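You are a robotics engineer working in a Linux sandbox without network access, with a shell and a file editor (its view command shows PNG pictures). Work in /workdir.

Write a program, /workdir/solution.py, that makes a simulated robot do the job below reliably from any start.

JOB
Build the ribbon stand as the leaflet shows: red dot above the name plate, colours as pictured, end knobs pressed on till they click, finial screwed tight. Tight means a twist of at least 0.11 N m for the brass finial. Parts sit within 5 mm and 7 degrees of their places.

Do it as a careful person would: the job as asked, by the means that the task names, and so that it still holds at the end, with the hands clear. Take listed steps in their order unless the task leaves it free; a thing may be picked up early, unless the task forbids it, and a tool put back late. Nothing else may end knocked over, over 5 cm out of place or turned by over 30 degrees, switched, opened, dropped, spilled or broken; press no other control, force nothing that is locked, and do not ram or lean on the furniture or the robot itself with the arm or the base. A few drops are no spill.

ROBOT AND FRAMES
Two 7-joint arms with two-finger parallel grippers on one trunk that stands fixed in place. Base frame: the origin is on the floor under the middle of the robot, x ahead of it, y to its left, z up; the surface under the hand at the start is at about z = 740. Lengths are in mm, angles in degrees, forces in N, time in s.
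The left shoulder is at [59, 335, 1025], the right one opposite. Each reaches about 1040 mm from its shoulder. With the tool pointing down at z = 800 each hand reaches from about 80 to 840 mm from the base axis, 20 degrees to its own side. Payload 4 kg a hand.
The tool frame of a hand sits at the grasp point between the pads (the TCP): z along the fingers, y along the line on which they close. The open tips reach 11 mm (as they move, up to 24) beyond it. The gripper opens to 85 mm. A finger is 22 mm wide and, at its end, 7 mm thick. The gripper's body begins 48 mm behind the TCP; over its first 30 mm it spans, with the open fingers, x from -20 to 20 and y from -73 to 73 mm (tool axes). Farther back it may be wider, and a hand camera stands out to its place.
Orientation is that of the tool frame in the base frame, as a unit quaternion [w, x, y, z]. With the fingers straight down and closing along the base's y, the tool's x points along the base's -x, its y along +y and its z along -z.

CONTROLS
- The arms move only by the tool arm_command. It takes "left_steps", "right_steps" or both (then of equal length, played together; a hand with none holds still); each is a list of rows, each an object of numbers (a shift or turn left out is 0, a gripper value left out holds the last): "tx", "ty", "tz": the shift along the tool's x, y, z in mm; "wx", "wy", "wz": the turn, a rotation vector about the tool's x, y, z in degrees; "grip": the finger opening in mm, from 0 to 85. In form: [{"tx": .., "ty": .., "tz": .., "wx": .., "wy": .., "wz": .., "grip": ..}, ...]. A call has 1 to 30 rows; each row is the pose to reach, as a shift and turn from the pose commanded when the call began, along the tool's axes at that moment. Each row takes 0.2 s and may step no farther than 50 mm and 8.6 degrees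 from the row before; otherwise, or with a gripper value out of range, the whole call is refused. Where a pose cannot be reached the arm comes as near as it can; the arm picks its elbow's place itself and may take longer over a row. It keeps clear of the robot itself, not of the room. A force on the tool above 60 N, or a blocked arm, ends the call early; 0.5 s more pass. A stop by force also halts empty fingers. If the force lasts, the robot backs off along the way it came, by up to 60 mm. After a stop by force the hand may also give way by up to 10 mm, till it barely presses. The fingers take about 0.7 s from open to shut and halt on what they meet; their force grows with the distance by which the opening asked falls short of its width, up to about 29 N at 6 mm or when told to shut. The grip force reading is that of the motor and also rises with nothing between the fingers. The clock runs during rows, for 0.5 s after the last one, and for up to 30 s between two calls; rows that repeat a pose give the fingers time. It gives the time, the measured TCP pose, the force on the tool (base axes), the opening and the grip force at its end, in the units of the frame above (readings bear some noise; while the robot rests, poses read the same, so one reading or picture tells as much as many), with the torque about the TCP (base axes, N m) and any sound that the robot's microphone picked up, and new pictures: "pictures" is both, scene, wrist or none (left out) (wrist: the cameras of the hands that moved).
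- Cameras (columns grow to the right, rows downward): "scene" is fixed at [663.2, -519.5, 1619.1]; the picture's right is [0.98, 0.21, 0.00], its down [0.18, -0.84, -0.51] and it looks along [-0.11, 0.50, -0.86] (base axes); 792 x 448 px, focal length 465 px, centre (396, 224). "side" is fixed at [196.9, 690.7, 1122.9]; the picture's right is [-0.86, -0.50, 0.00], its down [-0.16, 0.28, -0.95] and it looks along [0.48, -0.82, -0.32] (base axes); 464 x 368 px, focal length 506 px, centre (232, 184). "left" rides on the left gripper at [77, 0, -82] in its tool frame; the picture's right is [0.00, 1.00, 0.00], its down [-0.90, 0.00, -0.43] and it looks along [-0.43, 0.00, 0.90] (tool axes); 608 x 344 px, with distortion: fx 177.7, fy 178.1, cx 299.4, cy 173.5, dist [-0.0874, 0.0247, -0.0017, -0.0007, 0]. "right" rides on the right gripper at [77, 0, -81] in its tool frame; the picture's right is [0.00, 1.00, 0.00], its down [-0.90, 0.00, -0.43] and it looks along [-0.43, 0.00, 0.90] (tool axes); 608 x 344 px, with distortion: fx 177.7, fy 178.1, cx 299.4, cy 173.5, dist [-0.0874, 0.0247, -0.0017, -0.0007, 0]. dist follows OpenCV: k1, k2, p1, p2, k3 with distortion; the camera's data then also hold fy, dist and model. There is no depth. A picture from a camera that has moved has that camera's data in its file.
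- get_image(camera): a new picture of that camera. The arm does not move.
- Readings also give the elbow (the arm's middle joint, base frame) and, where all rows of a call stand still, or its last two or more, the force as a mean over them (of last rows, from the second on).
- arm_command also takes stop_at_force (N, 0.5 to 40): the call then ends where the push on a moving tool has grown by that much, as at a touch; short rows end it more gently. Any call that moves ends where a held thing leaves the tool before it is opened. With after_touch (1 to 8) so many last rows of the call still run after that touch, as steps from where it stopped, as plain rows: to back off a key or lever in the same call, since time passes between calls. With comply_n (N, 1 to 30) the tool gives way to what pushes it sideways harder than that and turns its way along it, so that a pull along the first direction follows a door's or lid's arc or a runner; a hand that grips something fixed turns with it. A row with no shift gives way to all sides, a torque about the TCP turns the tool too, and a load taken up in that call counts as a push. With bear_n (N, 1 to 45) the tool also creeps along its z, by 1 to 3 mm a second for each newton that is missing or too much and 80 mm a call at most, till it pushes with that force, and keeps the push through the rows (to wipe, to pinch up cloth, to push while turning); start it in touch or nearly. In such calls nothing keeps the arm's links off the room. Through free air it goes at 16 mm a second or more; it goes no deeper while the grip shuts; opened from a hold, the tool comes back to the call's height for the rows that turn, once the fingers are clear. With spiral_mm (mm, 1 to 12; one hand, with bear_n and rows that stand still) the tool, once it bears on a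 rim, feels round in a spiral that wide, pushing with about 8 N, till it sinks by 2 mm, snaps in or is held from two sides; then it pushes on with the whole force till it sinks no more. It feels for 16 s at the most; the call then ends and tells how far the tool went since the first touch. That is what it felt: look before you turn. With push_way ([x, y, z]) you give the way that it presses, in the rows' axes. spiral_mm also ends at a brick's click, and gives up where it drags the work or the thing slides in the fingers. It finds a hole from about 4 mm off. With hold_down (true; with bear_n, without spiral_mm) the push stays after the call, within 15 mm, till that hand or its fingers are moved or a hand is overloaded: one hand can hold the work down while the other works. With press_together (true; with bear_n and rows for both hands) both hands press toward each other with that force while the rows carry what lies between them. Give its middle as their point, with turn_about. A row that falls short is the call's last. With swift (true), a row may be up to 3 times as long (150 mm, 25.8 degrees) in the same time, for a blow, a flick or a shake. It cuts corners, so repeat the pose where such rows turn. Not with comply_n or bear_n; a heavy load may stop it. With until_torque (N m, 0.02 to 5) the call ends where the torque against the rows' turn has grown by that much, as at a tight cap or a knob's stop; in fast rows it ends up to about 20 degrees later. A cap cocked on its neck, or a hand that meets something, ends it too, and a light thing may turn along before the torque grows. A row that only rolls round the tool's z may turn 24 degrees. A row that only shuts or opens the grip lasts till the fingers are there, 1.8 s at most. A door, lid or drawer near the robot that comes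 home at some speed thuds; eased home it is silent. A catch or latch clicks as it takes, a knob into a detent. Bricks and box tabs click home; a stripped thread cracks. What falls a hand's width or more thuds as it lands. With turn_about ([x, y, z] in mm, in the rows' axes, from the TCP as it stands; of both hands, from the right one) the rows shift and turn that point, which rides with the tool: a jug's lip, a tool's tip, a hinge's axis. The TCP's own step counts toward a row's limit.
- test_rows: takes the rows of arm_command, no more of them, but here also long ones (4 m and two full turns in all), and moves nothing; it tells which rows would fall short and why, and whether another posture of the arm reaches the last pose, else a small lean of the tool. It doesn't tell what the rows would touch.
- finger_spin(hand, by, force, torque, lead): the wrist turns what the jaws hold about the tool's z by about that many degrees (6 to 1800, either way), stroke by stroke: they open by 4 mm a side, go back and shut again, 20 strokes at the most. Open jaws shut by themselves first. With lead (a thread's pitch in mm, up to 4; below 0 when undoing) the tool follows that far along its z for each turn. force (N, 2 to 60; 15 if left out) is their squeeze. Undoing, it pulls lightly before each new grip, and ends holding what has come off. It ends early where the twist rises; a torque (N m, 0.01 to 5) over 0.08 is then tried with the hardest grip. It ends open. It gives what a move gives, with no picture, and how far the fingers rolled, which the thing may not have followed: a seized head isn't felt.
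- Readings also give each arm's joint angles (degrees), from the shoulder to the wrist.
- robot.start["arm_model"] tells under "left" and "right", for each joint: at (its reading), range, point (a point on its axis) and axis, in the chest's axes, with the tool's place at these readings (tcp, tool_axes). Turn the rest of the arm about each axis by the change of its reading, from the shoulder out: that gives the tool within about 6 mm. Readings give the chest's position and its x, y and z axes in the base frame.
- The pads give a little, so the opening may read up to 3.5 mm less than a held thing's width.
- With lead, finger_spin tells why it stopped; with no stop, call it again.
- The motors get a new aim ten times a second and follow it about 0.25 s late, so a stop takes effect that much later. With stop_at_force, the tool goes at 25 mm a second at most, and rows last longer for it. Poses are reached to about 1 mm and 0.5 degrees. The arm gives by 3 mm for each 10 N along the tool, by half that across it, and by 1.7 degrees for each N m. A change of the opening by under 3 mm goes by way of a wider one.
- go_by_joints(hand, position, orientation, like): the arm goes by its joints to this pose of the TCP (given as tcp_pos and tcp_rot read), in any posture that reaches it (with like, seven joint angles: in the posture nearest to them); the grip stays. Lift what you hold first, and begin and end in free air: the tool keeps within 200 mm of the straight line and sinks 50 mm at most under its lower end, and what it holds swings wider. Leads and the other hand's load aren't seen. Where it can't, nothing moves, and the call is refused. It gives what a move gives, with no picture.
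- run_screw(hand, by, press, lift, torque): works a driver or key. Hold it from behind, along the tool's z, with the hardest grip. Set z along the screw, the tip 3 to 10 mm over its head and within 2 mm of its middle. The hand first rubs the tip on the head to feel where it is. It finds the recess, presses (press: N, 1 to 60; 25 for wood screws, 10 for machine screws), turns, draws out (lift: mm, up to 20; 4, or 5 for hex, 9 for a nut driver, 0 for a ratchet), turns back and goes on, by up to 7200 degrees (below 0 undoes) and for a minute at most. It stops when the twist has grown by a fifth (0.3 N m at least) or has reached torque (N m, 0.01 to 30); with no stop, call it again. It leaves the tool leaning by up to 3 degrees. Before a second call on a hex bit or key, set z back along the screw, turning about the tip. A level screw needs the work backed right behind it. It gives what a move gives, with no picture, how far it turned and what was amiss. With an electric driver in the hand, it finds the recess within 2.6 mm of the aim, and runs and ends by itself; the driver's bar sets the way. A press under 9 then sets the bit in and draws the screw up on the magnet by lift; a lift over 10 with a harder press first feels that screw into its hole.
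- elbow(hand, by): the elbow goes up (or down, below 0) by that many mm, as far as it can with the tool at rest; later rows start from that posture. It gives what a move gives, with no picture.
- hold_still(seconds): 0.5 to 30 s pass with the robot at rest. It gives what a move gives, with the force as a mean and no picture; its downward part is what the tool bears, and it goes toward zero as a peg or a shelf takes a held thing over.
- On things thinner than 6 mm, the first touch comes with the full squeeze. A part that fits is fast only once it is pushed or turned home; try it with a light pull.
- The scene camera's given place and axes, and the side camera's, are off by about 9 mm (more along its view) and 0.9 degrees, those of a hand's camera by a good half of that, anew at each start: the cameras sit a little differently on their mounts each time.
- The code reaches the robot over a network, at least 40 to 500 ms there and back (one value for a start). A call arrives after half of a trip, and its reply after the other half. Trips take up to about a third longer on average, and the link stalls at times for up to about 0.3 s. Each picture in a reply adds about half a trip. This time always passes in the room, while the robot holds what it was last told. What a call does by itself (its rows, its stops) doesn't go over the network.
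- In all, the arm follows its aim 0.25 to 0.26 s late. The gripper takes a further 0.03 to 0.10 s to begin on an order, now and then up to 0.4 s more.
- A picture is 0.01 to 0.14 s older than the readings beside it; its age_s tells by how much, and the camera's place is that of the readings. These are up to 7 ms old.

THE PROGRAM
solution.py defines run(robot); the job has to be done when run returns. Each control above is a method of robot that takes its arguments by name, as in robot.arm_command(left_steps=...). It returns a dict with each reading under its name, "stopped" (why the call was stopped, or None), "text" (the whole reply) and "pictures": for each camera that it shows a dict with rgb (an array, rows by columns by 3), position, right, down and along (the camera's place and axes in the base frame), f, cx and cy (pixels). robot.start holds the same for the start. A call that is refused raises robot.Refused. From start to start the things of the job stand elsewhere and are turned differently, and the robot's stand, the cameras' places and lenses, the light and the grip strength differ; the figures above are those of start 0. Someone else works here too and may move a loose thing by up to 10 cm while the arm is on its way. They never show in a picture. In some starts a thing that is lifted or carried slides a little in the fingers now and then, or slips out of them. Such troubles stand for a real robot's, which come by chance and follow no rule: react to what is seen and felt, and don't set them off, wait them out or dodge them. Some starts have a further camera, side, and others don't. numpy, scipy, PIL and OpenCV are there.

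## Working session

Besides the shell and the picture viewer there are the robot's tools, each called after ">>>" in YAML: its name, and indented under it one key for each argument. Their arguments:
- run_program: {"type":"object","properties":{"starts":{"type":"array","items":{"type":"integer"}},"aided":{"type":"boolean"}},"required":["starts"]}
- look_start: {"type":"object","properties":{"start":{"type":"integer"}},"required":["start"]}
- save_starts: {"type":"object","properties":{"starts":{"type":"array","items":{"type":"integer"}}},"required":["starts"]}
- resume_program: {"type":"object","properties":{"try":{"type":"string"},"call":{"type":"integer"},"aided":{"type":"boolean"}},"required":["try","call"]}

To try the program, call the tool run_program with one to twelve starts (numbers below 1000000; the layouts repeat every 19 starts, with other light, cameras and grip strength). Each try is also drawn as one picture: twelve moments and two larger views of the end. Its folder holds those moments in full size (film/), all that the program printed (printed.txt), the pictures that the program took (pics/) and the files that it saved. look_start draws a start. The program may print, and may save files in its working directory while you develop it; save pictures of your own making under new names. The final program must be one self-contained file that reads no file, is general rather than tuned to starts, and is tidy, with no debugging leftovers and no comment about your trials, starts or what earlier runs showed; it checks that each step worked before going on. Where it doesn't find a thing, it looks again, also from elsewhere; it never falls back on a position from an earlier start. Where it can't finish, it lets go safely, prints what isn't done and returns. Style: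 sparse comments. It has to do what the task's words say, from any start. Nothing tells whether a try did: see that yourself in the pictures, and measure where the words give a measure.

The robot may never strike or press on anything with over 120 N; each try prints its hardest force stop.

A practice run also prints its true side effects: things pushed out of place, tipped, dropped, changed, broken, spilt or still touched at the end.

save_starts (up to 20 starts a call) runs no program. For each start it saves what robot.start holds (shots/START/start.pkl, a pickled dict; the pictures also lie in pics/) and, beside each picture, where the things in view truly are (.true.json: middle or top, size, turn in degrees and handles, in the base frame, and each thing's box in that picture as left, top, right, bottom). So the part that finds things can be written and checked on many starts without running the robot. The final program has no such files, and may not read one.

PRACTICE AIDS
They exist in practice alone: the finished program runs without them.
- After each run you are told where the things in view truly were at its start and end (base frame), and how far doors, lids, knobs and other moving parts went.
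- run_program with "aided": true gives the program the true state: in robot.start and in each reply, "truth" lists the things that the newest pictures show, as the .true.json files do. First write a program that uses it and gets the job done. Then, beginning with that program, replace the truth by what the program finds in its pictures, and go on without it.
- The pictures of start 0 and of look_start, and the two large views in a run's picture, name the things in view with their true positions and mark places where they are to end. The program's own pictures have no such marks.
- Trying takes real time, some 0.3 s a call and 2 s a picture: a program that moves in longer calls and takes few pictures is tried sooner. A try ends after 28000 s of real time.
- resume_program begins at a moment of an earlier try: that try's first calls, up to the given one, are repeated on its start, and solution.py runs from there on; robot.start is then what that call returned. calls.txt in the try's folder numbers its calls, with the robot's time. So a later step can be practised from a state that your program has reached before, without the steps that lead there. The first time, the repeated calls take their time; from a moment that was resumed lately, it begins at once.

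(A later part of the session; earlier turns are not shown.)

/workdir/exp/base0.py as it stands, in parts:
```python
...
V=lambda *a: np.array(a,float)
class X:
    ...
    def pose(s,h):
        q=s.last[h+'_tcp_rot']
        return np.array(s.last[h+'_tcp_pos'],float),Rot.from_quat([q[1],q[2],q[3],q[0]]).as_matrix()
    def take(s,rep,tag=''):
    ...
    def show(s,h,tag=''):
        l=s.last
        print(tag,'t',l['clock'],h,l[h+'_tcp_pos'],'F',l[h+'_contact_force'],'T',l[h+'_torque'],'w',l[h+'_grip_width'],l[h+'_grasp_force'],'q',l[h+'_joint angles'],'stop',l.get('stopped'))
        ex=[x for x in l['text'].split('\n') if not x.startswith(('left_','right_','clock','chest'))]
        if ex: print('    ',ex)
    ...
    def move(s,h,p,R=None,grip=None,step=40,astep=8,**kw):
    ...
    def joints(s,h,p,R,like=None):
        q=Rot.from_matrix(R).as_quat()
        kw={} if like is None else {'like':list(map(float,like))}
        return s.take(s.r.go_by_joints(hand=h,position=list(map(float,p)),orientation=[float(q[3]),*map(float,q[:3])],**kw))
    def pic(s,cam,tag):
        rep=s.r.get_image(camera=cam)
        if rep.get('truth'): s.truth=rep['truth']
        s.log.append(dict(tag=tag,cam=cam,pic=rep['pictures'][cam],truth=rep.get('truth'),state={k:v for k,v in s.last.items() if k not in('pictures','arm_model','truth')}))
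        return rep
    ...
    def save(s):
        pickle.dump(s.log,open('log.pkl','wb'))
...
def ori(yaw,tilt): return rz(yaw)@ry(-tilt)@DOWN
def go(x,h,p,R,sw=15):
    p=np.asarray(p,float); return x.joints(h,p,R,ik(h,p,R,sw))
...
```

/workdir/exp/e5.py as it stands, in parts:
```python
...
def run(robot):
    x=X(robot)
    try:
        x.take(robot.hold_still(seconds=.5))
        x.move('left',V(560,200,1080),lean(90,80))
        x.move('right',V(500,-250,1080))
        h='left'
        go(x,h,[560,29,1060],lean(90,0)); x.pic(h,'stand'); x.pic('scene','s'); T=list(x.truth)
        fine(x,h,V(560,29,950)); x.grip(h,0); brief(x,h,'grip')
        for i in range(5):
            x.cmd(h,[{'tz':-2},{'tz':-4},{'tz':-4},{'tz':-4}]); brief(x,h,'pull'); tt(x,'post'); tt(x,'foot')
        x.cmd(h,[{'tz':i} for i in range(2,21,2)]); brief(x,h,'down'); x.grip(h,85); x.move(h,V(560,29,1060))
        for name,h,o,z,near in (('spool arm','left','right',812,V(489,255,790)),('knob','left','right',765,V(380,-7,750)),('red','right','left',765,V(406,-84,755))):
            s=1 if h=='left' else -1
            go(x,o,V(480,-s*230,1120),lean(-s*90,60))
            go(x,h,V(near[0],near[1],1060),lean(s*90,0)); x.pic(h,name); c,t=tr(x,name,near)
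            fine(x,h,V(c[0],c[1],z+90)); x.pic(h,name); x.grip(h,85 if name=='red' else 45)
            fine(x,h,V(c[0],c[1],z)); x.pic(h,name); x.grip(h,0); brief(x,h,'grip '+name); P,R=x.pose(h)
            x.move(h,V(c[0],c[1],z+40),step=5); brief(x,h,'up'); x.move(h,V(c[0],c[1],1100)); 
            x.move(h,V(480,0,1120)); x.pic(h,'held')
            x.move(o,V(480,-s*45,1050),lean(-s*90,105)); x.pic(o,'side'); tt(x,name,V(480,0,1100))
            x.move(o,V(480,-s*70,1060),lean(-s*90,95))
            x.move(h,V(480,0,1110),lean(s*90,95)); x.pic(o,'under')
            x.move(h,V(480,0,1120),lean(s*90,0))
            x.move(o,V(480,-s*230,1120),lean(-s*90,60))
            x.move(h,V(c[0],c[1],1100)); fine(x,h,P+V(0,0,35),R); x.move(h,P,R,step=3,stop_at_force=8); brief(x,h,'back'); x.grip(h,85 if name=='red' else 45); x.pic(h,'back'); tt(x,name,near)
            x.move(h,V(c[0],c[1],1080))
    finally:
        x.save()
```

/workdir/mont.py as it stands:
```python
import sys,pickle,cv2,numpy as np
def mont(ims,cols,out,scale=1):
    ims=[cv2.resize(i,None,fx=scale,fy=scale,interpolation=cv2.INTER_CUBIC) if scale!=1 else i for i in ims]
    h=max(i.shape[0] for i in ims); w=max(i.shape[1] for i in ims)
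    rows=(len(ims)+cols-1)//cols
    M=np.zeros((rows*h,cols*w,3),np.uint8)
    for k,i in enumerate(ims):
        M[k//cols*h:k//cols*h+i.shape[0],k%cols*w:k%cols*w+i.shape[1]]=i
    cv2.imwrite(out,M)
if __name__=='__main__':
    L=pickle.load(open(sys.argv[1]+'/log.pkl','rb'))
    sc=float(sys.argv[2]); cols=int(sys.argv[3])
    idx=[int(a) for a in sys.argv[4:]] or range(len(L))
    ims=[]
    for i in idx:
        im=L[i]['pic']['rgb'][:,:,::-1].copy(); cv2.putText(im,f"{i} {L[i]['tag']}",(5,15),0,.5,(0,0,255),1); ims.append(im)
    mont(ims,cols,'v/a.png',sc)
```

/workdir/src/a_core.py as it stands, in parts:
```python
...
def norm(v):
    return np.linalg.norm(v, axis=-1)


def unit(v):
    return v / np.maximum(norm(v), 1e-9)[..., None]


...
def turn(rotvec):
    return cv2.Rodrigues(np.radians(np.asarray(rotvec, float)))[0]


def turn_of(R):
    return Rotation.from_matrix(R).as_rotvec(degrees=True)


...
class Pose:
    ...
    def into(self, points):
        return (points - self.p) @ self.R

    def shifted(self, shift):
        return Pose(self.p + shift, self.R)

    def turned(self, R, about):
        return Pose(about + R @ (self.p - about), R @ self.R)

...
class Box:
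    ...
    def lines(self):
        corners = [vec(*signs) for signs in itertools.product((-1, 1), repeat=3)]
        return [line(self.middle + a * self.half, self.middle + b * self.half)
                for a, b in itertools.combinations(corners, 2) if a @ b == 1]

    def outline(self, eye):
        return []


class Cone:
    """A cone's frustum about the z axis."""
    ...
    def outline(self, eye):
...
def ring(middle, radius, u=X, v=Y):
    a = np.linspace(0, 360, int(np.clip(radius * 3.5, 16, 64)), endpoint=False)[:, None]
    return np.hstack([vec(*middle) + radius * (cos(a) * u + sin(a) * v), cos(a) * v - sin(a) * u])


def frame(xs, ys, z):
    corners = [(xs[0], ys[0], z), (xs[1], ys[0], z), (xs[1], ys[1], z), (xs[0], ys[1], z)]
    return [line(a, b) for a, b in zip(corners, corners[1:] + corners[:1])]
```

View /workdir/v/a.png

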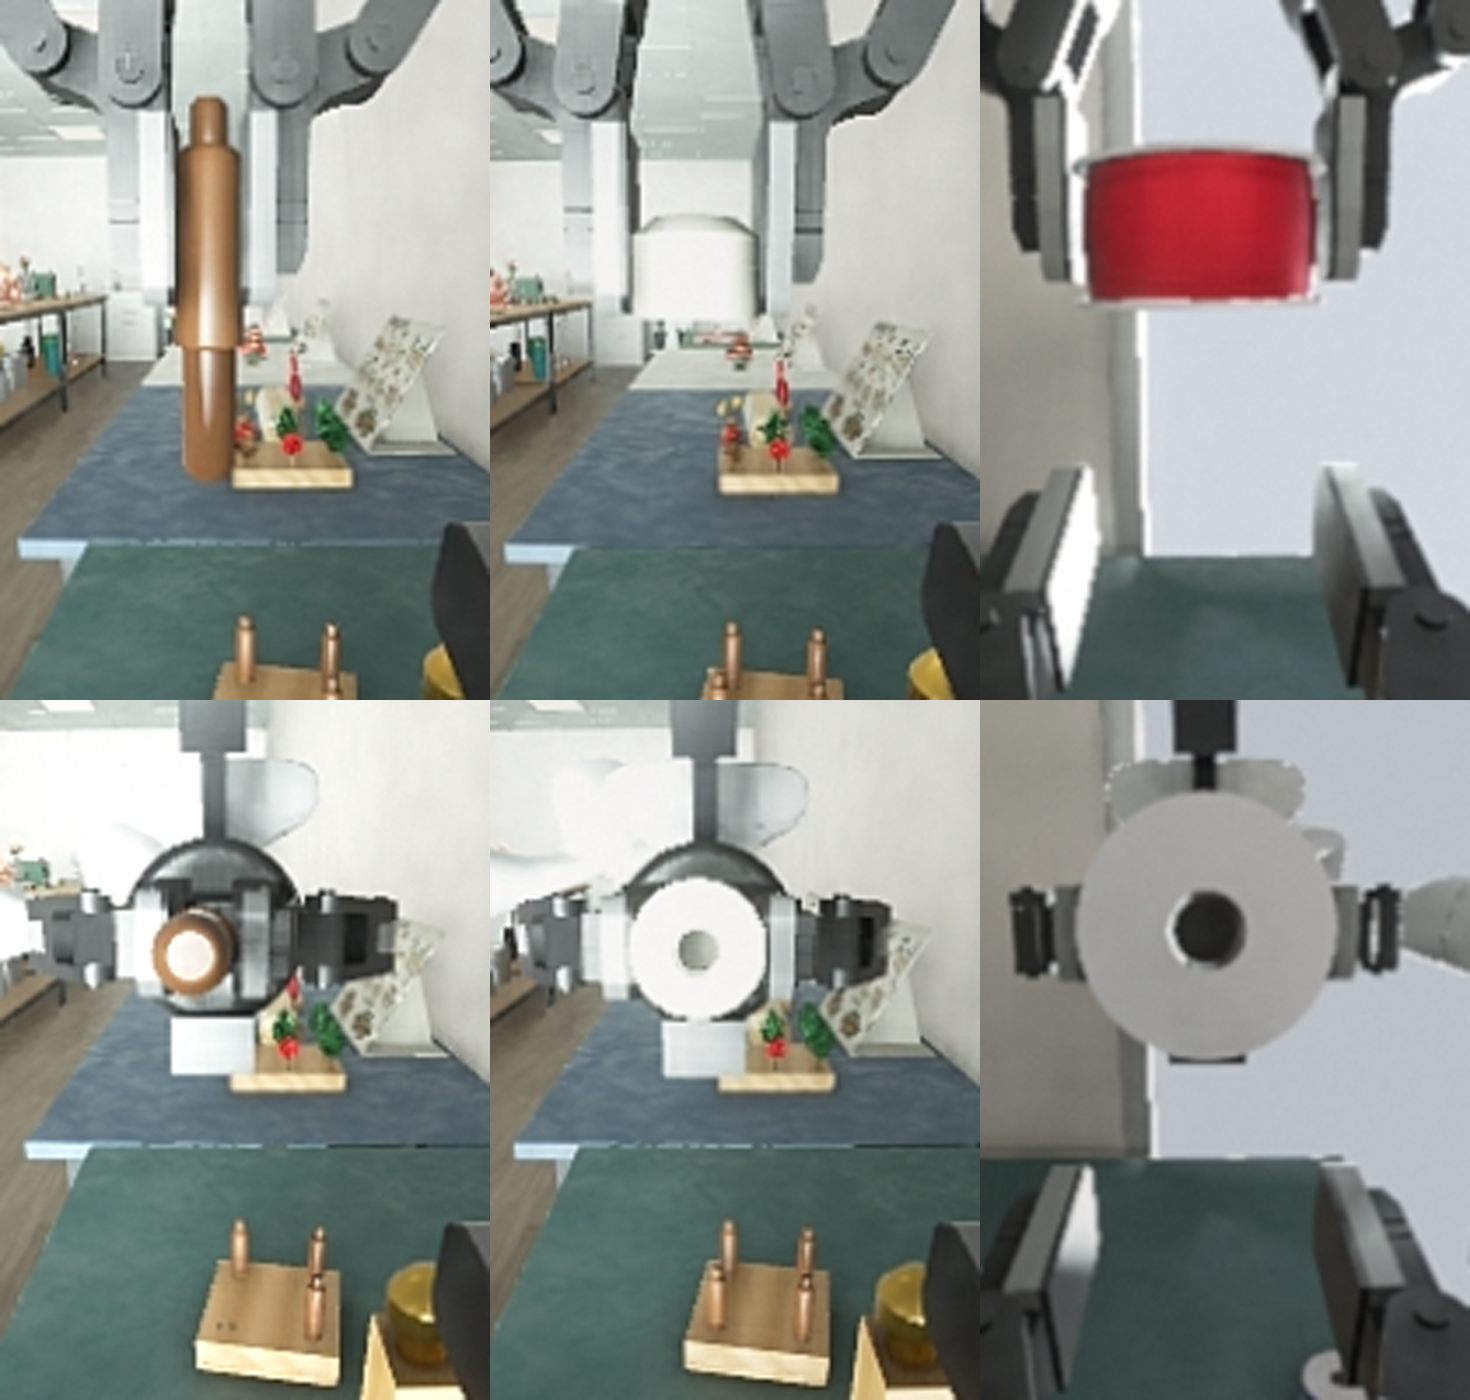

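```bash
cd /workdir; cat > src/b_shapes.py <<'EOF'
# ---------------------------------------------------------------- the parts

class Shape:
    """Solids for sight and clearance, and the edges that show in a picture."""

    def __init__(self, solids, edges, length, radius, round_=True):
        self.solids, self.edges = solids, np.vstack(edges)
        self.length, self.radius, self.round = length, radius, round_


def lathed(cones, rings):
    cones = [Cone(*cone) for cone in cones]
    return Shape(cones, [ring((0, 0, z), r) for z, r in rings], cones[-1].z1, max(c.r0 for c in cones))


# The stand's frame: x along the arms, the name plate and the red dot toward -y.
# As the leaflet shows it: colour, side and the hole's height on the post.
PEGS = (("red", -1, 70.0), ("gold", 1, 104.0), ("blue", -1, 138.0), ("pink", 1, 172.0))
PLATE, POST_TOP, DOT = 12.0, 205.0, 120.0
TENON, SHOULDER = 26.0, 70.0

_slab, _socket = Box((-75, 75), (-55, 55), (0, PLATE)), Box((-27.6, 27.6), (-21.6, 21.6), (PLATE, 42))
FOOT = Shape([_slab, _socket],
             _slab.lines() + _socket.lines() + frame((-35, 35), (-48, -28), PLATE + 0.5), 42, 93, False)
_beam = Box((-20, 20), (-14, 14), (0, POST_TOP))
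POST = Shape([_beam, Cone(POST_TOP, 216, 2.8)],
             _beam.lines() + [ring((20 * side, 0, z), 6.2, Y, Z) for _, side, z in PEGS]
             + [ring((0, -14, DOT), 9, X, Z)], 216, 25, False)
_block = Box((-57, 57), (-57, 57), (0, 30))
HOLDER = Shape([_block], _block.lines(), 30, 81, False)
ARM = lathed([(0, 2, 4.2, 6), (2, TENON, 6), (TENON, 69, 7.5), (69, SHOULDER, 7.5, 6.5), (SHOULDER, 82, 4)],
             [(1.5, 6), (TENON, 7.5), (69, 7.5), (81.5, 3.7)])
SPOOL = lathed([(0, 1.5, 28), (1.5, 28.5, 25), (28.5, 30, 28)], [(0.4, 28), (0, 8), (29.6, 28), (30, 8)])
KNOB = lathed([(0, 17, 14), (17, 21, 14, 8.5)], [(0, 14), (17, 14), (0, 4.1)])
FINIAL = lathed([(0, 11, 9), (11, 15, 9, 14.5), (15, 25, 14.5), (25, 32, 14.5, 9), (32, 36, 9, 1)],
                [(0, 9), (15, 14.5), (25, 14.5)])


class Thing:
    def __init__(self, shape, pose, colour=None):
        self.shape, self.pose, self.colour = shape, pose, colour

    @property
    def middle(self):
        return self.pose.out((0, 0, self.shape.length / 2))

    @property
    def bulk(self):
        return np.hypot(self.shape.length / 2, self.shape.radius)

    def at(self, pose):
        return Thing(self.shape, pose, self.colour)

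    def distance(self, points):
        local = self.pose.into(points)
        return np.min([solid.distance(local) for solid in self.shape.solids], 0)

    def hides(self, eye, points, grow):
        ray, way = unit(points - eye), self.middle - eye
        hidden = norm(np.cross(ray, way)) < self.bulk + max(grow, 0)
        if hidden.any():
            eye, local = self.pose.into(eye), self.pose.into(points[hidden])
            hidden[hidden] = np.any([solid.hides(eye, local, grow) for solid in self.shape.solids], 0)
        return hidden

    def edges(self, eye):
        """Points and tangents of the edges that face the eye."""
        local = self.pose.into(eye)
        rows = np.vstack([self.shape.edges] + [e for s in self.shape.solids for e in s.outline(local)])
        points, tangents = self.pose.out(rows[:, :3]), rows[:, 3:] @ self.pose.R.T
        shown = ~self.hides(eye, points, -0.25)
        return points[shown], tangents[shown]


def tip_reach(opening):
    """How far the finger tips reach beyond the TCP."""
    return np.sqrt(57.15 ** 2 - (opening / 2 - 4.9) ** 2) - 32.5


def gripper(pose, opening):
    tip, half = tip_reach(opening), opening / 2
    solids = [Box((-20, 20), (-66, 66), (-100, -48)), Box((-32, 32), (-40, 40), (-100, -58))]
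    for s in (-1, 1):
        solids += [Box((-11, 11), (s * half, s * (half + 7)), (tip - 38, tip)),
                   Box((-9, 9), (s * half, s * (half + 14)), (tip - 38, tip - 5)),
                   Box((-19, 19), (s * (half - 2), s * (half + 32)), (-60, tip - 37)),
                   Box((-19, 19), (s * max(half - 16, 0), s * half), (-60, tip - 47))]
    return Thing(Shape(solids, solids[0].lines(), 0, 125, False), pose)


EOF
cat > src/c_view.py <<'EOF'
# ---------------------------------------------------------------- seeing

def sample(image, pixels):
    flat = np.ascontiguousarray(pixels, np.float32).reshape(-1, 2)
    padded = np.zeros((len(flat) // 512 + 1, 512, 2), np.float32)
    padded.reshape(-1, 2)[:len(flat)] = flat
    values = cv2.remap(image, padded, None, cv2.INTER_LINEAR, borderMode=cv2.BORDER_REPLICATE)
    return values.reshape((-1,) + image.shape[2:])[:len(flat)].reshape(pixels.shape[:-1] + image.shape[2:])


class Mount:
    """How a camera truly sits, relative to where it is said to sit."""

    def __init__(self):
        self.pose = Pose()


class View:
    def __init__(self, picture, mount, blinds=()):
        axes = np.array([picture["right"], picture["down"], picture["along"]], float).T
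        self.said = Pose(picture["position"], Rotation.from_matrix(axes).as_matrix())
        self.mount, self.blinds = mount, list(blinds)
        self.focal = vec(picture["f"], picture.get("fy", picture["f"]))
        self.centre = vec(picture["cx"], picture["cy"])
        self.lens = picture.get("dist", np.zeros(5))
        self.rgb = cv2.GaussianBlur(np.asarray(picture["rgb"], np.float32), (0, 0), 0.6)
        self.size = vec(*self.rgb.shape[1::-1])

    @property
    def pose(self):
        return self.said @ self.mount.pose

    def project(self, points):
        local = self.pose.into(points)
        depth = np.maximum(local[..., 2], 0.2 * norm(local))
        x, y = local[..., 0] / depth, local[..., 1] / depth
        k1, k2, p1, p2, k3 = self.lens
        r = x * x + y * y
        gain = 1 + r * (k1 + r * (k2 + r * k3))
        bent = np.stack([x * gain + 2 * p1 * x * y + p2 * (r + 2 * x * x),
                         y * gain + 2 * p2 * x * y + p1 * (r + 2 * y * y)], -1)
        return np.where(local[..., 2:] > 5, bent * self.focal + self.centre, -1e3)

    def shows(self, points, others=(), border=4):
        pixels = self.project(points)
        shown = np.all((pixels > border) & (pixels < self.size - 1 - border), -1)
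        eye = self.pose.p
        for things, grow in ((self.blinds, 1.5), (others, 0.5)):
            for thing in things:
                shown[shown] = ~thing.hides(eye, points[shown], grow)
        return shown

    def edges(self, thing, others=()):
        """A thing's edge points in sight, with their pixels and their normals in the picture."""
        points, tangents = thing.edges(self.pose.p)
        shown = self.shows(points, [other for other in others if other is not thing])
        points, tangents = points[shown], tangents[shown]
        pixels = self.project(points)
        along = unit(self.project(points + 0.2 * tangents) - pixels)
        return points, pixels, along[:, ::-1] * (1, -1)

    def steps(self, pixels, normals, reach):
        """Offset along each normal to the likeliest step in colour, and that step's strength."""
        offsets = np.arange(-reach - 1, reach + 1.01, 0.5)
        strip = sample(self.rgb, pixels[:, None] + offsets[:, None] * normals[:, None])
        rise = norm(strip[:, 2:] - strip[:, :-2])
        before, here, after = rise[:, :-2], rise[:, 1:-1], rise[:, 2:]
        strength = here / np.sqrt(strip[:, 2:-2].mean(-1) + 20) * ((here >= before) & (here > after))
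        merit = np.sqrt(np.minimum(strength, 4)) * np.exp(-0.7 * (offsets[2:-2] / reach) ** 2)
        best = np.arange(len(pixels)), merit.argmax(1)
        bend = np.minimum(before[best] - 2 * here[best] + after[best], -1e-6)
        fraction = np.clip((before[best] - after[best]) / (2 * bend), -0.5, 0.5)
        return offsets[2:-2][best[1]] + 0.5 * fraction, strength[best]


def freedoms(shifts=(), turns=(), mm=30.0, degrees=30.0):
    """Columns of the motions that a fit may use, each as long as is likely."""
    columns = [np.r_[mm * np.asarray(v), 0, 0, 0] for v in shifts]
    columns += [np.r_[0, 0, 0, np.radians(degrees) * np.asarray(v)] for v in turns]
    return np.array(columns).reshape(-1, 6).T


def fit(bodies, views, others=(), reaches=(5, 3, 2, 1.5), mounts=()):
    """Moves bodies, each (things, freedoms), and camera mounts till the edges match the views."""
    slack = freedoms((X, Y, Z), (X, Y, Z), 6, 1.5)
    starts = np.cumsum([0] + [free.shape[1] for _, free in bodies] + [6] * len(mounts))
    others = list(others) + [t for things, _ in bodies for t in things if t not in others]
    total = np.zeros(starts[-1])
    for reach in reaches:
        slopes, misses, trusts = [], [], []
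        for view, (k, (things, free)) in itertools.product(views, enumerate(bodies)):
            points, pixels, normals = map(np.vstack, zip(*[view.edges(t, others) for t in things]))
            if len(points) < 4:
                continue
            miss, strength = view.steps(pixels, normals, reach)
            pull = np.stack([((view.project(points + 0.1 * v) - pixels) * normals).sum(1) / 0.1
                             for v in (X, Y, Z)], 1)
            slope = np.zeros((len(points), len(total)))
            slope[:, starts[k]:starts[k + 1]] = np.hstack([pull, np.cross(points - things[0].middle, pull)]) @ free
            if view.mount in mounts:
                at, camera = starts[len(bodies) + mounts.index(view.mount)], view.pose
                slope[:, at:at + 6] = -np.hstack([pull @ camera.R, np.cross(points - camera.p, pull) @ camera.R]) @ slack
            slopes.append(slope)
            misses.append(miss)
            trusts.append(np.clip((strength - 0.3) / 1.7, 0, 1))
        if not slopes:
            return
        slope, miss, trust = np.vstack(slopes), np.concatenate(misses), np.concatenate(trusts)
        step = np.zeros(len(total))
        for spread in reach * vec(1, 0.6, 0.4, 0.3, 0.25, 0.25):
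            weighed = slope.T * (trust / (1 + ((miss - slope @ step) / spread) ** 2))
            step = np.linalg.solve(weighed @ slope + np.eye(len(total)), weighed @ miss - total)
        total += step
        for k, (things, free) in enumerate(bodies):
            motion, about = free @ step[starts[k]:starts[k + 1]], things[0].middle
            for thing in things:
                thing.pose = thing.pose.turned(turn(np.degrees(motion[3:])), about).shifted(motion[:3])
        for mount, at in zip(mounts, starts[len(bodies):]):
            motion = slack @ step[at:at + 6]
            mount.pose = mount.pose @ Pose(motion[:3], turn(np.degrees(motion[3:])))


EOF
cat > dev.py <<'EOF'
import glob,pickle,sys,time
SRC=''.join(open(f).read() for f in sorted(glob.glob('/workdir/src/*.py')))
open('/workdir/_all.py','w').write(SRC)
from _all import *
import _all
from mont import mont
np.set_printoptions(precision=2,suppress=True,linewidth=200)
SH={'foot':FOOT,'post':POST,'spool arm':ARM,'ribbon spool':SPOOL,'knob':KNOB,'finial':FINIAL,'holder':HOLDER}
NAME={id(v):k for k,v in SH.items()}
def true_things(T):
    out=[]
    for t in T:
        for k,s in SH.items():
            if k in t['name'] and t['tilt']<3:
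                th=Thing(s,Pose(vec(*t['centre'][:2],t['foot_top_z'][0]),turn(t['yaw']*Z)),t['name'].split()[1] if s is SPOOL else None); out.append(th)
    return out
def tcp(st,h):
    q=st[h+'_tcp_rot']; return Pose(st[h+'_tcp_pos'],Rotation.from_quat([q[1],q[2],q[3],q[0]]).as_matrix())
def mkview(e,mounts):
    v=View(e['pic'],mounts[e['cam']],[gripper(tcp(e['state'],h),e['state'][h+'_grip_width']) for h in('left','right')]); v.raw=e['pic']['rgb']; return v
def overlay(v,things,sc=2,box=None,others=None,col=(0,0,255)):
    im=cv2.resize(getattr(v,'raw',v.rgb).astype(np.uint8)[:,:,::-1],None,fx=sc,fy=sc,interpolation=cv2.INTER_CUBIC)
    for t in things:
        P,uv,n=v.edges(t,things if others is None else others)
        for p in uv: cv2.circle(im,tuple(np.int32(((p+.5)*sc-.5)*16)),12,col,-1,cv2.LINE_AA,4)
    if box is not None:
        b=np.int32(np.maximum(np.array(box),0)*sc); im=im[b[1]:b[3],b[0]:b[2]]
    return im
def around(v,p,r):
    c=v.project(np.asarray(p,float)); return (c[0]-r,c[1]-r,c[0]+r,c[1]+r)
def ortho(v,pose,u,w,ur,wr,o,sc=4,grid=10):
    a,b=np.meshgrid(np.arange(ur[0],ur[1],1/sc),np.arange(wr[1],wr[0],-1/sc))
    im=sample(v.raw.astype(np.float32),v.project(pose.out(o+a[...,None]*u+b[...,None]*w))).astype(np.uint8)[:,:,::-1].copy()
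    for x in np.arange(np.ceil(ur[0]/grid)*grid,ur[1],grid):
        for y in np.arange(np.ceil(wr[0]/grid)*grid,wr[1],grid):
            c=(int(round((x-ur[0])*sc)),int(round((wr[1]-y)*sc))); cv2.drawMarker(im,c,(255,0,0),0,5,1)
            if x==np.ceil(ur[0]/grid)*grid: cv2.putText(im,str(int(y)),(0,c[1]-2),0,.35,(0,0,255))
    return im
EOF
cat > t.py <<'EOF'
from dev import *
A=pickle.load(open('runs/004_start9/log.pkl','rb'));B=pickle.load(open('runs/005_start9/log.pkl','rb'));C=pickle.load(open('runs/006_start9/log.pkl','rb'))
M={k:Mount() for k in('left','right','scene','side')}
T=true_things(A[12]['truth']); print([NAME[id(t.shape)] for t in T])
static=[t for t in T if t.shape in(SPOOL,HOLDER) or (t.shape is KNOB and abs(t.pose.p[0]-612)>5)]
vs=[mkview(e,M) for e in A if e['cam'] in('left','right')]
p0=[t.pose.p.copy() for t in static]
fit([([t],freedoms()) for t in static],vs,T,(8,6,4,3,2),[M['left'],M['right']])
for h in('left','right'): print(M[h].pose.p,turn_of(M[h].pose.R))
fit([([t],freedoms((X,Y,Z),(Z,))) for t in static],vs,T,(2,1.5,1.5,1.5),[M['left'],M['right']])
for h in('left','right'): print(M[h].pose.p,turn_of(M[h].pose.R))
for t,p in zip(static,p0): print(NAME[id(t.shape)],t.pose.p-p)
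for i,v in enumerate(vs):
    o=[]
    for t in static:
        if t.shape is not SPOOL: continue
        P,uv,n=v.edges(t,T)
        if len(P)<80: continue
        m,s=v.steps(uv,n,2); k=s>2
        if k.sum()<50: continue
        d=np.linalg.lstsq(n[k],m[k],rcond=None)[0]; o.append((uv.mean(0).round(),d))
    print(i,*[f'{a}{b}' for a,b in o])
pickle.dump(M,open('m9.pkl','wb'))
post=[t for t in T if t.shape is POST][0]; foot=[t for t in T if t.shape is FOOT][0]
pv=[mkview(e,M) for e in (A[9],A[10],A[11],B[0],B[3])]
fit([([post],freedoms((X,Y),(X,Y,Z)))],pv,T); print(post.pose.p,turn_of(post.pose.R))
ims=[ortho(pv[2],post.pose,Y,Z,(-25,25),(20,220),20*X,5),ortho(pv[1],post.pose,Y,Z,(-25,25),(20,220),20*X,5),ortho(pv[3],post.pose,Y,Z,(-25,25),(20,220),-20*X,5)]
e=A[2]; f=[t for t in true_things(e['truth']) if t.shape is FOOT][0]; v=mkview(e,M)
fit([([f],freedoms((X,Y),(Z,)))],[v,mkview(A[1],M)]); print(f.pose.p,turn_of(f.pose.R))
ims.append(ortho(v,f.pose,Y,X,(-65,65),(-100,100),12*Z,5)); ims.append(ortho(v,f.pose,Y,X,(-35,35),(-100,100),42*Z,5))
cv2.imwrite('v/a.png',np.hstack(ims))
EOF
python3 t.py
```

```text
['foot', 'post', 'spool arm', 'ribbon spool', 'spool arm', 'ribbon spool', 'spool arm', 'ribbon spool', 'spool arm', 'ribbon spool', 'finial', 'knob', 'knob', 'knob', 'knob', 'holder']
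[ 0.19  2.64 -0.9 ] [-0.24  0.11  0.51]
[ 5.04 -0.64  5.68] [-0.49  0.23 -0.32]
[ 0.61  3.5  -2.05] [-0.29  0.14  0.59]
[ 3.94 -1.14  5.07] [-0.39  0.27 -0.25]
ribbon spool [-0.76  1.08  0.6 ]
ribbon spool [-0.65  1.18  1.54]
ribbon spool [-0.46  1.25  1.42]
ribbon spool [-1.53  1.6   2.26]
knob [-1.64 -0.71  2.24]
knob [-0.64  0.55  1.68]
knob [-0.56  0.71  1.22]
holder [0.1  0.3  2.18]
0 [360.  23.][ 0.13 -0.04] [247.  28.][-0.16 -0.11]
1
2
3
4 [207.  19.][0.06 0.09] [132.  83.][ 0.07 -0.05]
5 [85. 81.][0.21 0.01]
6 [40. 78.][0.5  0.06]
7 [117.  83.][0.11 0.08]
8
9 [379.  68.][ 0.16 -0.2 ]
10
11
12 [353.  40.][-0.06 -0.12] [159. 107.][0.13 0.02] [400. 186.][-0.11 -0.07]
13 [214.  35.][0.04 0.06] [331.  59.][ 0.14 -0.11] [211. 101.][0.09 0.08] [367. 155.][0.07 0.09]
14 [259.  42.][-0.28 -0.05] [144.  15.][-0.32 -0.08] [256.  76.][-0.2  -0.13]
[559.21  31.75 752.  ] [  0.3    0.26 -89.66]
[561.39  80.96 740.  ] [  -0.     -0.   -102.77]
```

View /workdir/v/a.png

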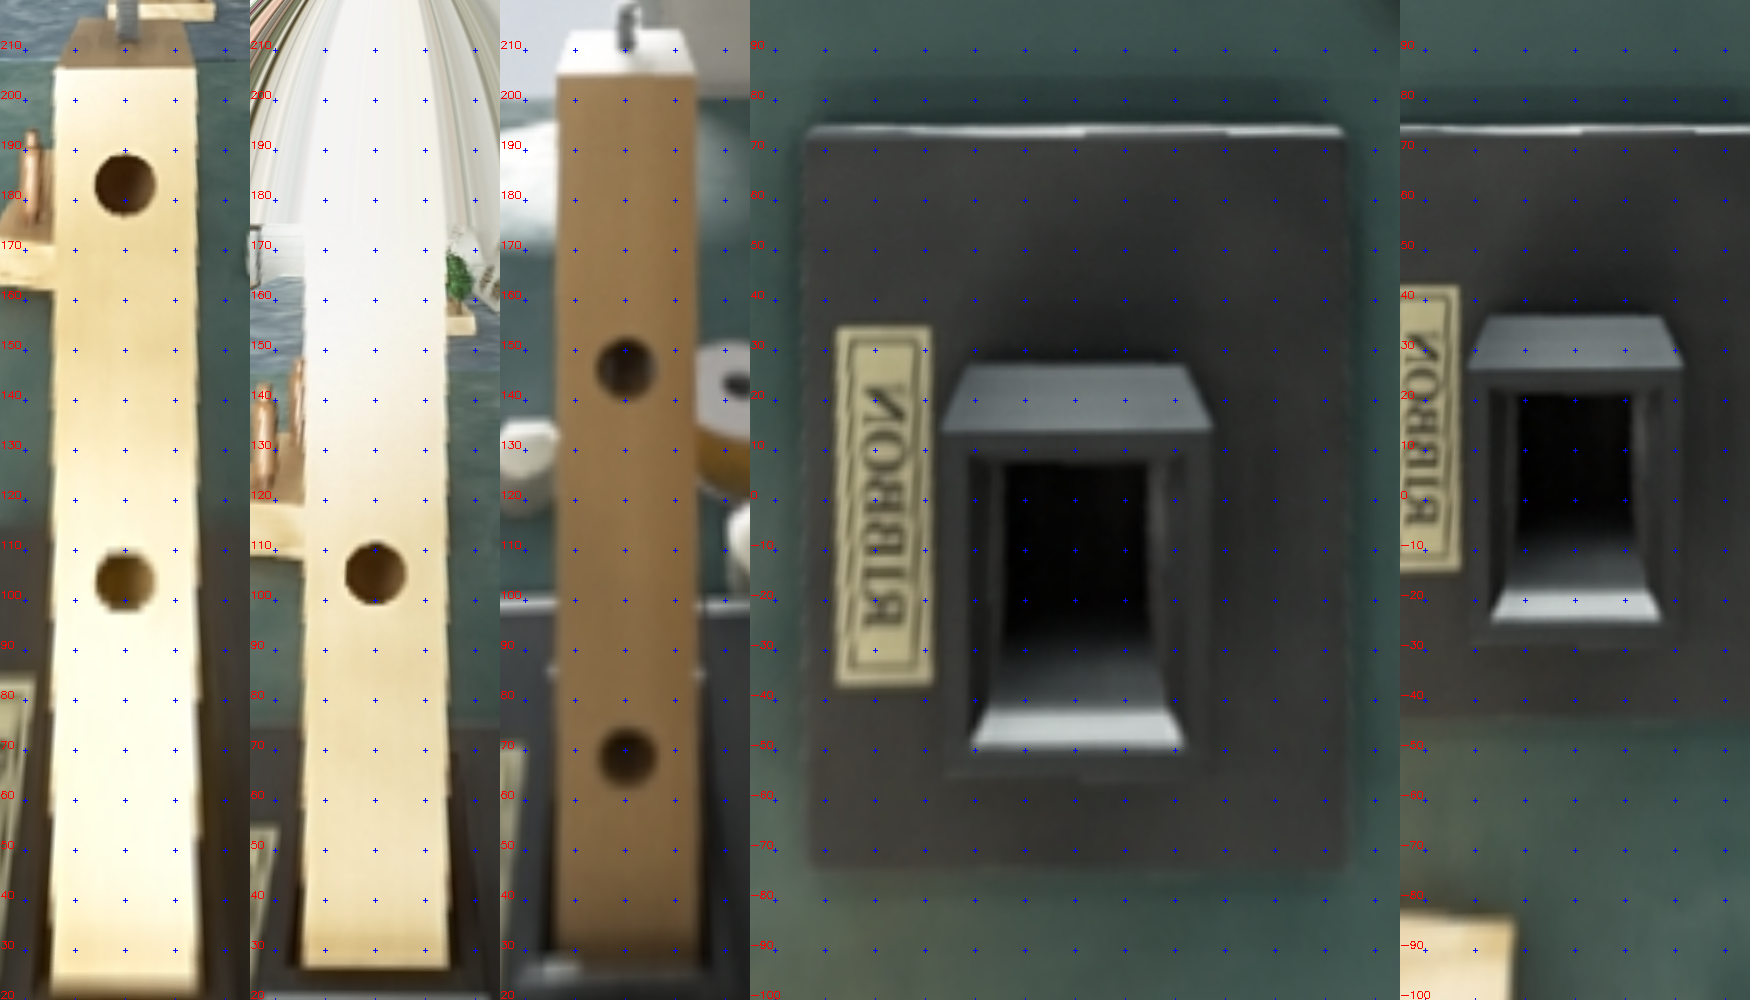

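```bash
cd /workdir; cat > exp/e6.py <<'EOF'
def lean(yaw,tilt): return ori(yaw,-tilt)
def run(robot):
    x=X(robot)
    for c in robot.start['pictures']:
        x.log.append(dict(tag='start',cam=c,pic=robot.start['pictures'][c],truth=x.truth,state={k:v for k,v in x.last.items() if k not in('pictures','arm_model','truth')}))
    try:
        for h in('left','right'):
            p=x.pose(h)[0]; x.move(h,V(p[0],p[1],1110))
        go(x,'right',V(380,-380,1130),lean(-90,0),10)
        for h,s in(('left',1),('right',-1)):
            for px,py,pz,yaw,tilt in((480,420,1060,90,20),(500,180,1050,180,25),(500,20,1050,255,-10),(480,130,1050,10,10),(480,200,1050,90,50)):
                try: go(x,h,V(px,s*py,pz),lean(s*yaw,tilt),10)
                except robot.Refused as e: print(e); continue
                x.pic(h,'survey')
            go(x,h,V(380,s*380,1130),lean(s*90,0),10)
        x.pic('scene','s')
    finally:
        x.save()
EOF
cat exp/base0.py exp/e6.py > solution.py
```

```text
(no output)
```

>>> run_program:
  starts: [20,21,22,24,27,12]
  aided: true

```text
start 20: the program ran to its end; ended at 95 s after 26 calls; force stops 0; side effects: none; picture: runs/007_start20/film.png
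truly, at the start (base frame, mm): iron foot middle [519.0, 66.0, 761.0], turned 133.0 degrees; wooden post middle [596.0, 388.0, 848.0], turned 37.0 degrees; spool arm middle [441.0, 328.0, 789.0], turned -92.0 degrees; small red ribbon spool middle [465.0, -103.0, 755.0], turned -83.0 degrees; spool arm middle [438.0, 258.0, 789.0], turned -92.0 degrees; small gold ribbon spool middle [626.0, -360.0, 755.0], turned -28.0 degrees; spool arm middle [511.0, 325.0, 789.0], turned -92.0 degrees; small blue ribbon spool middle [426.0, -283.0, 755.0], turned 123.0 degrees; spool arm middle [508.0, 255.0, 789.0], turned -92.0 degrees; small pink ribbon spool middle [343.0, -99.0, 755.0], turned 41.0 degrees; brass finial middle [573.0, -201.0, 758.0], turned 76.0 degrees; end knob middle [393.0, 166.0, 750.0], turned 4.0 degrees; end knob middle [571.0, 257.0, 750.0], turned 49.0 degrees; end knob middle [331.0, 212.0, 750.0], turned 51.0 degrees; end knob middle [610.0, -63.0, 750.0], turned -171.0 degrees; arm holder middle [475.0, 292.0, 755.0], turned -92.0 degrees
truly, at the end (base frame, mm): iron foot middle [519.0, 66.0, 761.0], turned 133.0 degrees; wooden post middle [596.0, 388.0, 848.0], turned 37.0 degrees; spool arm middle [441.0, 328.0, 789.0], turned -92.0 degrees; small red ribbon spool middle [465.0, -103.0, 755.0], turned -83.0 degrees; spool arm middle [438.0, 258.0, 789.0], turned -92.0 degrees; small gold ribbon spool middle [626.0, -360.0, 755.0], turned -28.0 degrees; spool arm middle [511.0, 325.0, 789.0], turned -92.0 degrees; small blue ribbon spool middle [426.0, -283.0, 755.0], turned 123.0 degrees; spool arm middle [508.0, 255.0, 789.0], turned -92.0 degrees; small pink ribbon spool middle [343.0, -99.0, 755.0], turned 41.0 degrees; brass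 finial middle [573.0, -201.0, 758.0], turned 76.0 degrees; end knob middle [393.0, 166.0, 750.0], turned 4.0 degrees; end knob middle [571.0, 257.0, 750.0], turned 49.0 degrees; end knob middle [331.0, 212.0, 750.0], turned 51.0 degrees; end knob middle [610.0, -63.0, 750.0], turned -171.0 degrees; arm holder middle [475.0, 292.0, 755.0], turned -92.0 degrees

start 21: the program ran to its end; ended at 85 s after 26 calls; force stops 0; side effects: none; picture: runs/007_start21/film.png
truly, at the start (base frame, mm): iron foot middle [603.0, -36.0, 761.0], turned 91.0 degrees; wooden post middle [575.0, 101.0, 848.0], turned -35.0 degrees; spool arm middle [418.0, 216.0, 789.0], turned -73.0 degrees; small red ribbon spool middle [402.0, -317.0, 755.0], turned -75.0 degrees; spool arm middle [439.0, 149.0, 789.0], turned -73.0 degrees; small gold ribbon spool middle [531.0, -197.0, 755.0], turned 114.0 degrees; spool arm middle [485.0, 237.0, 789.0], turned -73.0 degrees; small blue ribbon spool middle [661.0, -235.0, 755.0], turned -105.0 degrees; spool arm middle [506.0, 170.0, 789.0], turned -73.0 degrees; small pink ribbon spool middle [632.0, -322.0, 755.0], turned 78.0 degrees; brass finial middle [620.0, -161.0, 758.0], turned -152.0 degrees; end knob middle [641.0, 115.0, 750.0], turned -115.0 degrees; end knob middle [439.0, 17.0, 750.0], turned -62.0 degrees; end knob middle [359.0, -52.0, 750.0], turned -121.0 degrees; end knob middle [482.0, -39.0, 750.0], turned 106.0 degrees; arm holder middle [462.0, 193.0, 755.0], turned -73.0 degrees
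truly, at the end (base frame, mm): iron foot middle [603.0, -36.0, 761.0], turned 91.0 degrees; wooden post middle [575.0, 101.0, 848.0], turned -35.0 degrees; spool arm middle [418.0, 216.0, 789.0], turned -73.0 degrees; small red ribbon spool middle [402.0, -317.0, 755.0], turned -75.0 degrees; spool arm middle [439.0, 149.0, 789.0], turned -73.0 degrees; small gold ribbon spool middle [531.0, -197.0, 755.0], turned 114.0 degrees; spool arm middle [485.0, 237.0, 789.0], turned -73.0 degrees; small blue ribbon spool middle [661.0, -235.0, 755.0], turned -105.0 degrees; spool arm middle [506.0, 170.0, 789.0], turned -73.0 degrees; small pink ribbon spool middle [632.0, -322.0, 755.0], turned 78.0 degrees; brass finial middle [620.0, -161.0, 758.0], turned -152.0 degrees; end knob middle [641.0, 115.0, 750.0], turned -115.0 degrees; end knob middle [439.0, 17.0, 750.0], turned -62.0 degrees; end knob middle [359.0, -52.0, 750.0], turned -121.0 degrees; end knob middle [482.0, -39.0, 750.0], turned 106.0 degrees; arm holder middle [462.0, 193.0, 755.0], turned -73.0 degrees

start 22: the program ran to its end; ended at 95 s after 26 calls; force stops 0; side effects: none; picture: runs/007_start22/film.png
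truly, at the start (base frame, mm): iron foot middle [525.0, 1.0, 761.0], turned 89.0 degrees; wooden post middle [327.0, 150.0, 848.0], turned 112.0 degrees; spool arm middle [421.0, 227.0, 789.0], turned -83.0 degrees; small red ribbon spool middle [300.0, -246.0, 755.0], turned -86.0 degrees; spool arm middle [430.0, 158.0, 789.0], turned -83.0 degrees; small gold ribbon spool middle [587.0, -513.0, 755.0], turned -171.0 degrees; spool arm middle [490.0, 237.0, 789.0], turned -83.0 degrees; small blue ribbon spool middle [565.0, -270.0, 755.0], turned 87.0 degrees; spool arm middle [499.0, 167.0, 789.0], turned -83.0 degrees; small pink ribbon spool middle [501.0, -431.0, 755.0], turned -156.0 degrees; brass finial middle [421.0, -383.0, 758.0], turned -133.0 degrees; end knob middle [330.0, 82.0, 750.0], turned 42.0 degrees; end knob middle [378.0, 17.0, 750.0], turned -60.0 degrees; end knob middle [371.0, -199.0, 750.0], turned 153.0 degrees; end knob middle [445.0, -211.0, 750.0], turned 130.0 degrees; arm holder middle [460.0, 197.0, 755.0], turned -83.0 degrees
truly, at the end (base frame, mm): iron foot middle [525.0, 1.0, 761.0], turned 89.0 degrees; wooden post middle [327.0, 150.0, 848.0], turned 112.0 degrees; spool arm middle [421.0, 227.0, 789.0], turned -83.0 degrees; small red ribbon spool middle [300.0, -246.0, 755.0], turned -86.0 degrees; spool arm middle [430.0, 158.0, 789.0], turned -83.0 degrees; small gold ribbon spool middle [587.0, -513.0, 755.0], turned -171.0 degrees; spool arm middle [490.0, 237.0, 789.0], turned -83.0 degrees; small blue ribbon spool middle [565.0, -270.0, 755.0], turned 87.0 degrees; spool arm middle [499.0, 167.0, 789.0], turned -83.0 degrees; small pink ribbon spool middle [501.0, -431.0, 755.0], turned -156.0 degrees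; brass finial middle [421.0, -383.0, 758.0], turned -133.0 degrees; end knob middle [330.0, 82.0, 750.0], turned 42.0 degrees; end knob middle [378.0, 17.0, 750.0], turned -60.0 degrees; end knob middle [371.0, -199.0, 750.0], turned 153.0 degrees; end knob middle [445.0, -211.0, 750.0], turned 130.0 degrees; arm holder middle [460.0, 197.0, 755.0], turned -83.0 degrees

start 24: the program ran to its end; ended at 98 s after 26 calls; force stops 0; side effects: none; picture: runs/007_start24/film.png
truly, at the start (base frame, mm): iron foot middle [467.0, -5.0, 761.0], turned -3.0 degrees; wooden post middle [624.0, -1.0, 848.0], turned 158.0 degrees; spool arm middle [306.0, 192.0, 789.0], turned -74.0 degrees; small red ribbon spool middle [440.0, -199.0, 755.0], turned -148.0 degrees; spool arm middle [324.0, 125.0, 789.0], turned -74.0 degrees; small gold ribbon spool middle [573.0, -383.0, 755.0], turned 145.0 degrees; spool arm middle [373.0, 211.0, 789.0], turned -74.0 degrees; small blue ribbon spool middle [529.0, -116.0, 755.0], turned -85.0 degrees; spool arm middle [392.0, 144.0, 789.0], turned -74.0 degrees; small pink ribbon spool middle [363.0, -320.0, 755.0], turned -9.0 degrees; brass finial middle [334.0, -81.0, 758.0], turned -121.0 degrees; end knob middle [462.0, 156.0, 750.0], turned 127.0 degrees; end knob middle [334.0, 43.0, 750.0], turned -73.0 degrees; end knob middle [329.0, -12.0, 750.0], turned -90.0 degrees; end knob middle [404.0, -106.0, 750.0], turned -104.0 degrees; ribbon stand leaflet middle [767.0, 49.0, 873.0], turned -89.0 degrees
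truly, at the end (base frame, mm): iron foot middle [467.0, -5.0, 761.0], turned -3.0 degrees; wooden post middle [624.0, -1.0, 848.0], turned 158.0 degrees; spool arm middle [306.0, 192.0, 789.0], turned -74.0 degrees; small red ribbon spool middle [440.0, -199.0, 755.0], turned -148.0 degrees; spool arm middle [324.0, 125.0, 789.0], turned -74.0 degrees; small gold ribbon spool middle [573.0, -383.0, 755.0], turned 145.0 degrees; spool arm middle [373.0, 211.0, 789.0], turned -74.0 degrees; small blue ribbon spool middle [529.0, -116.0, 755.0], turned -85.0 degrees; spool arm middle [392.0, 144.0, 789.0], turned -74.0 degrees; small pink ribbon spool middle [363.0, -320.0, 755.0], turned -9.0 degrees; brass finial middle [334.0, -81.0, 758.0], turned -121.0 degrees; end knob middle [462.0, 156.0, 750.0], turned 127.0 degrees; end knob middle [334.0, 43.0, 750.0], turned -73.0 degrees; end knob middle [329.0, -12.0, 750.0], turned -90.0 degrees; end knob middle [404.0, -106.0, 750.0], turned -104.0 degrees; arm holder middle [349.0, 168.0, 755.0], turned -74.0 degrees

start 27: the program ran to its end; ended at 87 s after 26 calls; force stops 0; side effects: none; picture: runs/007_start27/film.png
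truly, at the start (base frame, mm): iron foot middle [432.0, -142.0, 761.0], turned 80.0 degrees; wooden post middle [357.0, 140.0, 848.0], turned 30.0 degrees; spool arm middle [455.0, 316.0, 789.0], turned -57.0 degrees; small red ribbon spool middle [561.0, -117.0, 755.0], turned 152.0 degrees; spool arm middle [493.0, 257.0, 789.0], turned -57.0 degrees; small gold ribbon spool middle [598.0, -344.0, 755.0], turned -174.0 degrees; spool arm middle [514.0, 354.0, 789.0], turned -57.0 degrees; small blue ribbon spool middle [590.0, -11.0, 755.0], turned 100.0 degrees; spool arm middle [552.0, 296.0, 789.0], turned -57.0 degrees; small pink ribbon spool middle [387.0, -340.0, 755.0], turned 147.0 degrees; brass finial middle [547.0, -258.0, 758.0], turned -102.0 degrees; end knob middle [361.0, 200.0, 750.0], turned 84.0 degrees; end knob middle [542.0, 63.0, 750.0], turned 25.0 degrees; end knob middle [491.0, 128.0, 750.0], turned -69.0 degrees; end knob middle [430.0, 8.0, 750.0], turned 95.0 degrees; arm holder middle [504.0, 306.0, 755.0], turned -57.0 degrees
truly, at the end (base frame, mm): iron foot middle [432.0, -142.0, 761.0], turned 80.0 degrees; wooden post middle [357.0, 140.0, 848.0], turned 30.0 degrees; spool arm middle [455.0, 316.0, 789.0], turned -57.0 degrees; small red ribbon spool middle [561.0, -117.0, 755.0], turned 152.0 degrees; spool arm middle [493.0, 257.0, 789.0], turned -57.0 degrees; small gold ribbon spool middle [598.0, -344.0, 755.0], turned -174.0 degrees; spool arm middle [514.0, 354.0, 789.0], turned -57.0 degrees; small blue ribbon spool middle [590.0, -11.0, 755.0], turned 100.0 degrees; spool arm middle [552.0, 296.0, 789.0], turned -57.0 degrees; small pink ribbon spool middle [387.0, -340.0, 755.0], turned 147.0 degrees;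 brass finial middle [547.0, -258.0, 758.0], turned -102.0 degrees; end knob middle [361.0, 200.0, 750.0], turned 84.0 degrees; end knob middle [542.0, 63.0, 750.0], turned 25.0 degrees; end knob middle [491.0, 128.0, 750.0], turned -69.0 degrees; end knob middle [430.0, 8.0, 750.0], turned 95.0 degrees; arm holder middle [504.0, 306.0, 755.0], turned -57.0 degrees

start 12: the program ran to its end; ended at 81 s after 26 calls; force stops 0; side effects: none; picture: runs/007_start12/film.png
truly, at the start (base frame, mm): iron foot middle [440.0, 118.0, 761.0], turned -88.0 degrees; wooden post middle [660.0, 353.0, 848.0], turned -33.0 degrees; spool arm middle [343.0, 366.0, 789.0], turned -76.0 degrees; small red ribbon spool middle [693.0, -281.0, 755.0], turned -52.0 degrees; spool arm middle [360.0, 299.0, 789.0], turned -76.0 degrees; small gold ribbon spool middle [510.0, -202.0, 755.0], turned 117.0 degrees; spool arm middle [410.0, 384.0, 789.0], turned -76.0 degrees; small blue ribbon spool middle [611.0, 164.0, 755.0], turned -133.0 degrees; spool arm middle [428.0, 316.0, 789.0], turned -76.0 degrees; small pink ribbon spool middle [419.0, -196.0, 755.0], turned -120.0 degrees; brass finial middle [512.0, -34.0, 758.0], turned -48.0 degrees; end knob middle [325.0, 151.0, 750.0], turned 151.0 degrees; end knob middle [337.0, 97.0, 750.0], turned -97.0 degrees; end knob middle [408.0, -68.0, 750.0], turned -60.0 degrees; end knob middle [531.0, -101.0, 750.0], turned 101.0 degrees; arm holder middle [385.0, 341.0, 755.0], turned -76.0 degrees
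truly, at the end (base frame, mm): iron foot middle [440.0, 118.0, 761.0], turned -88.0 degrees; wooden post middle [660.0, 353.0, 848.0], turned -33.0 degrees; spool arm middle [343.0, 366.0, 789.0], turned -76.0 degrees; small red ribbon spool middle [693.0, -281.0, 755.0], turned -52.0 degrees; spool arm middle [360.0, 299.0, 789.0], turned -76.0 degrees; small gold ribbon spool middle [510.0, -202.0, 755.0], turned 117.0 degrees; spool arm middle [410.0, 384.0, 789.0], turned -76.0 degrees; small blue ribbon spool middle [611.0, 164.0, 755.0], turned -133.0 degrees; spool arm middle [428.0, 316.0, 789.0], turned -76.0 degrees; small pink ribbon spool middle [419.0, -196.0, 755.0], turned -120.0 degrees; brass finial middle [512.0, -34.0, 758.0], turned -48.0 degrees; end knob middle [325.0, 151.0, 750.0], turned 151.0 degrees; end knob middle [337.0, 97.0, 750.0], turned -97.0 degrees; end knob middle [408.0, -68.0, 750.0], turned -60.0 degrees; end knob middle [531.0, -101.0, 750.0], turned 101.0 degrees; arm holder middle [385.0, 341.0, 755.0], turned -76.0 degrees
```

```bash
cd /workdir; ls -l --time-style=full-iso runs/*/log.pkl | cut -c25-
```

```text
 10943232 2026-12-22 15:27:04.825740039 +0000 runs/002_start0/log.pkl
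  5489273 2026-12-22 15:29:51.181747056 +0000 runs/003_start13/log.pkl
 10546547 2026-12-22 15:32:22.237753427 +0000 runs/004_start9/log.pkl
  2527978 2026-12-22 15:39:46.164106271 +0000 runs/005_start9/log.pkl
 14967983 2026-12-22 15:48:09.417793378 +0000 runs/006_start9/log.pkl
 10223409 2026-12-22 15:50:28.265799234 +0000 runs/007_start12/log.pkl
 10223371 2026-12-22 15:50:33.145799440 +0000 runs/007_start20/log.pkl
 10223323 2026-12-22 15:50:41.113799776 +0000 runs/007_start21/log.pkl
 10223425 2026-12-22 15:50:46.789800015 +0000 runs/007_start22/log.pkl
 10223413 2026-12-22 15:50:34.409799493 +0000 runs/007_start24/log.pkl
 10223411 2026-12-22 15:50:28.453799242 +0000 runs/007_start27/log.pkl
```

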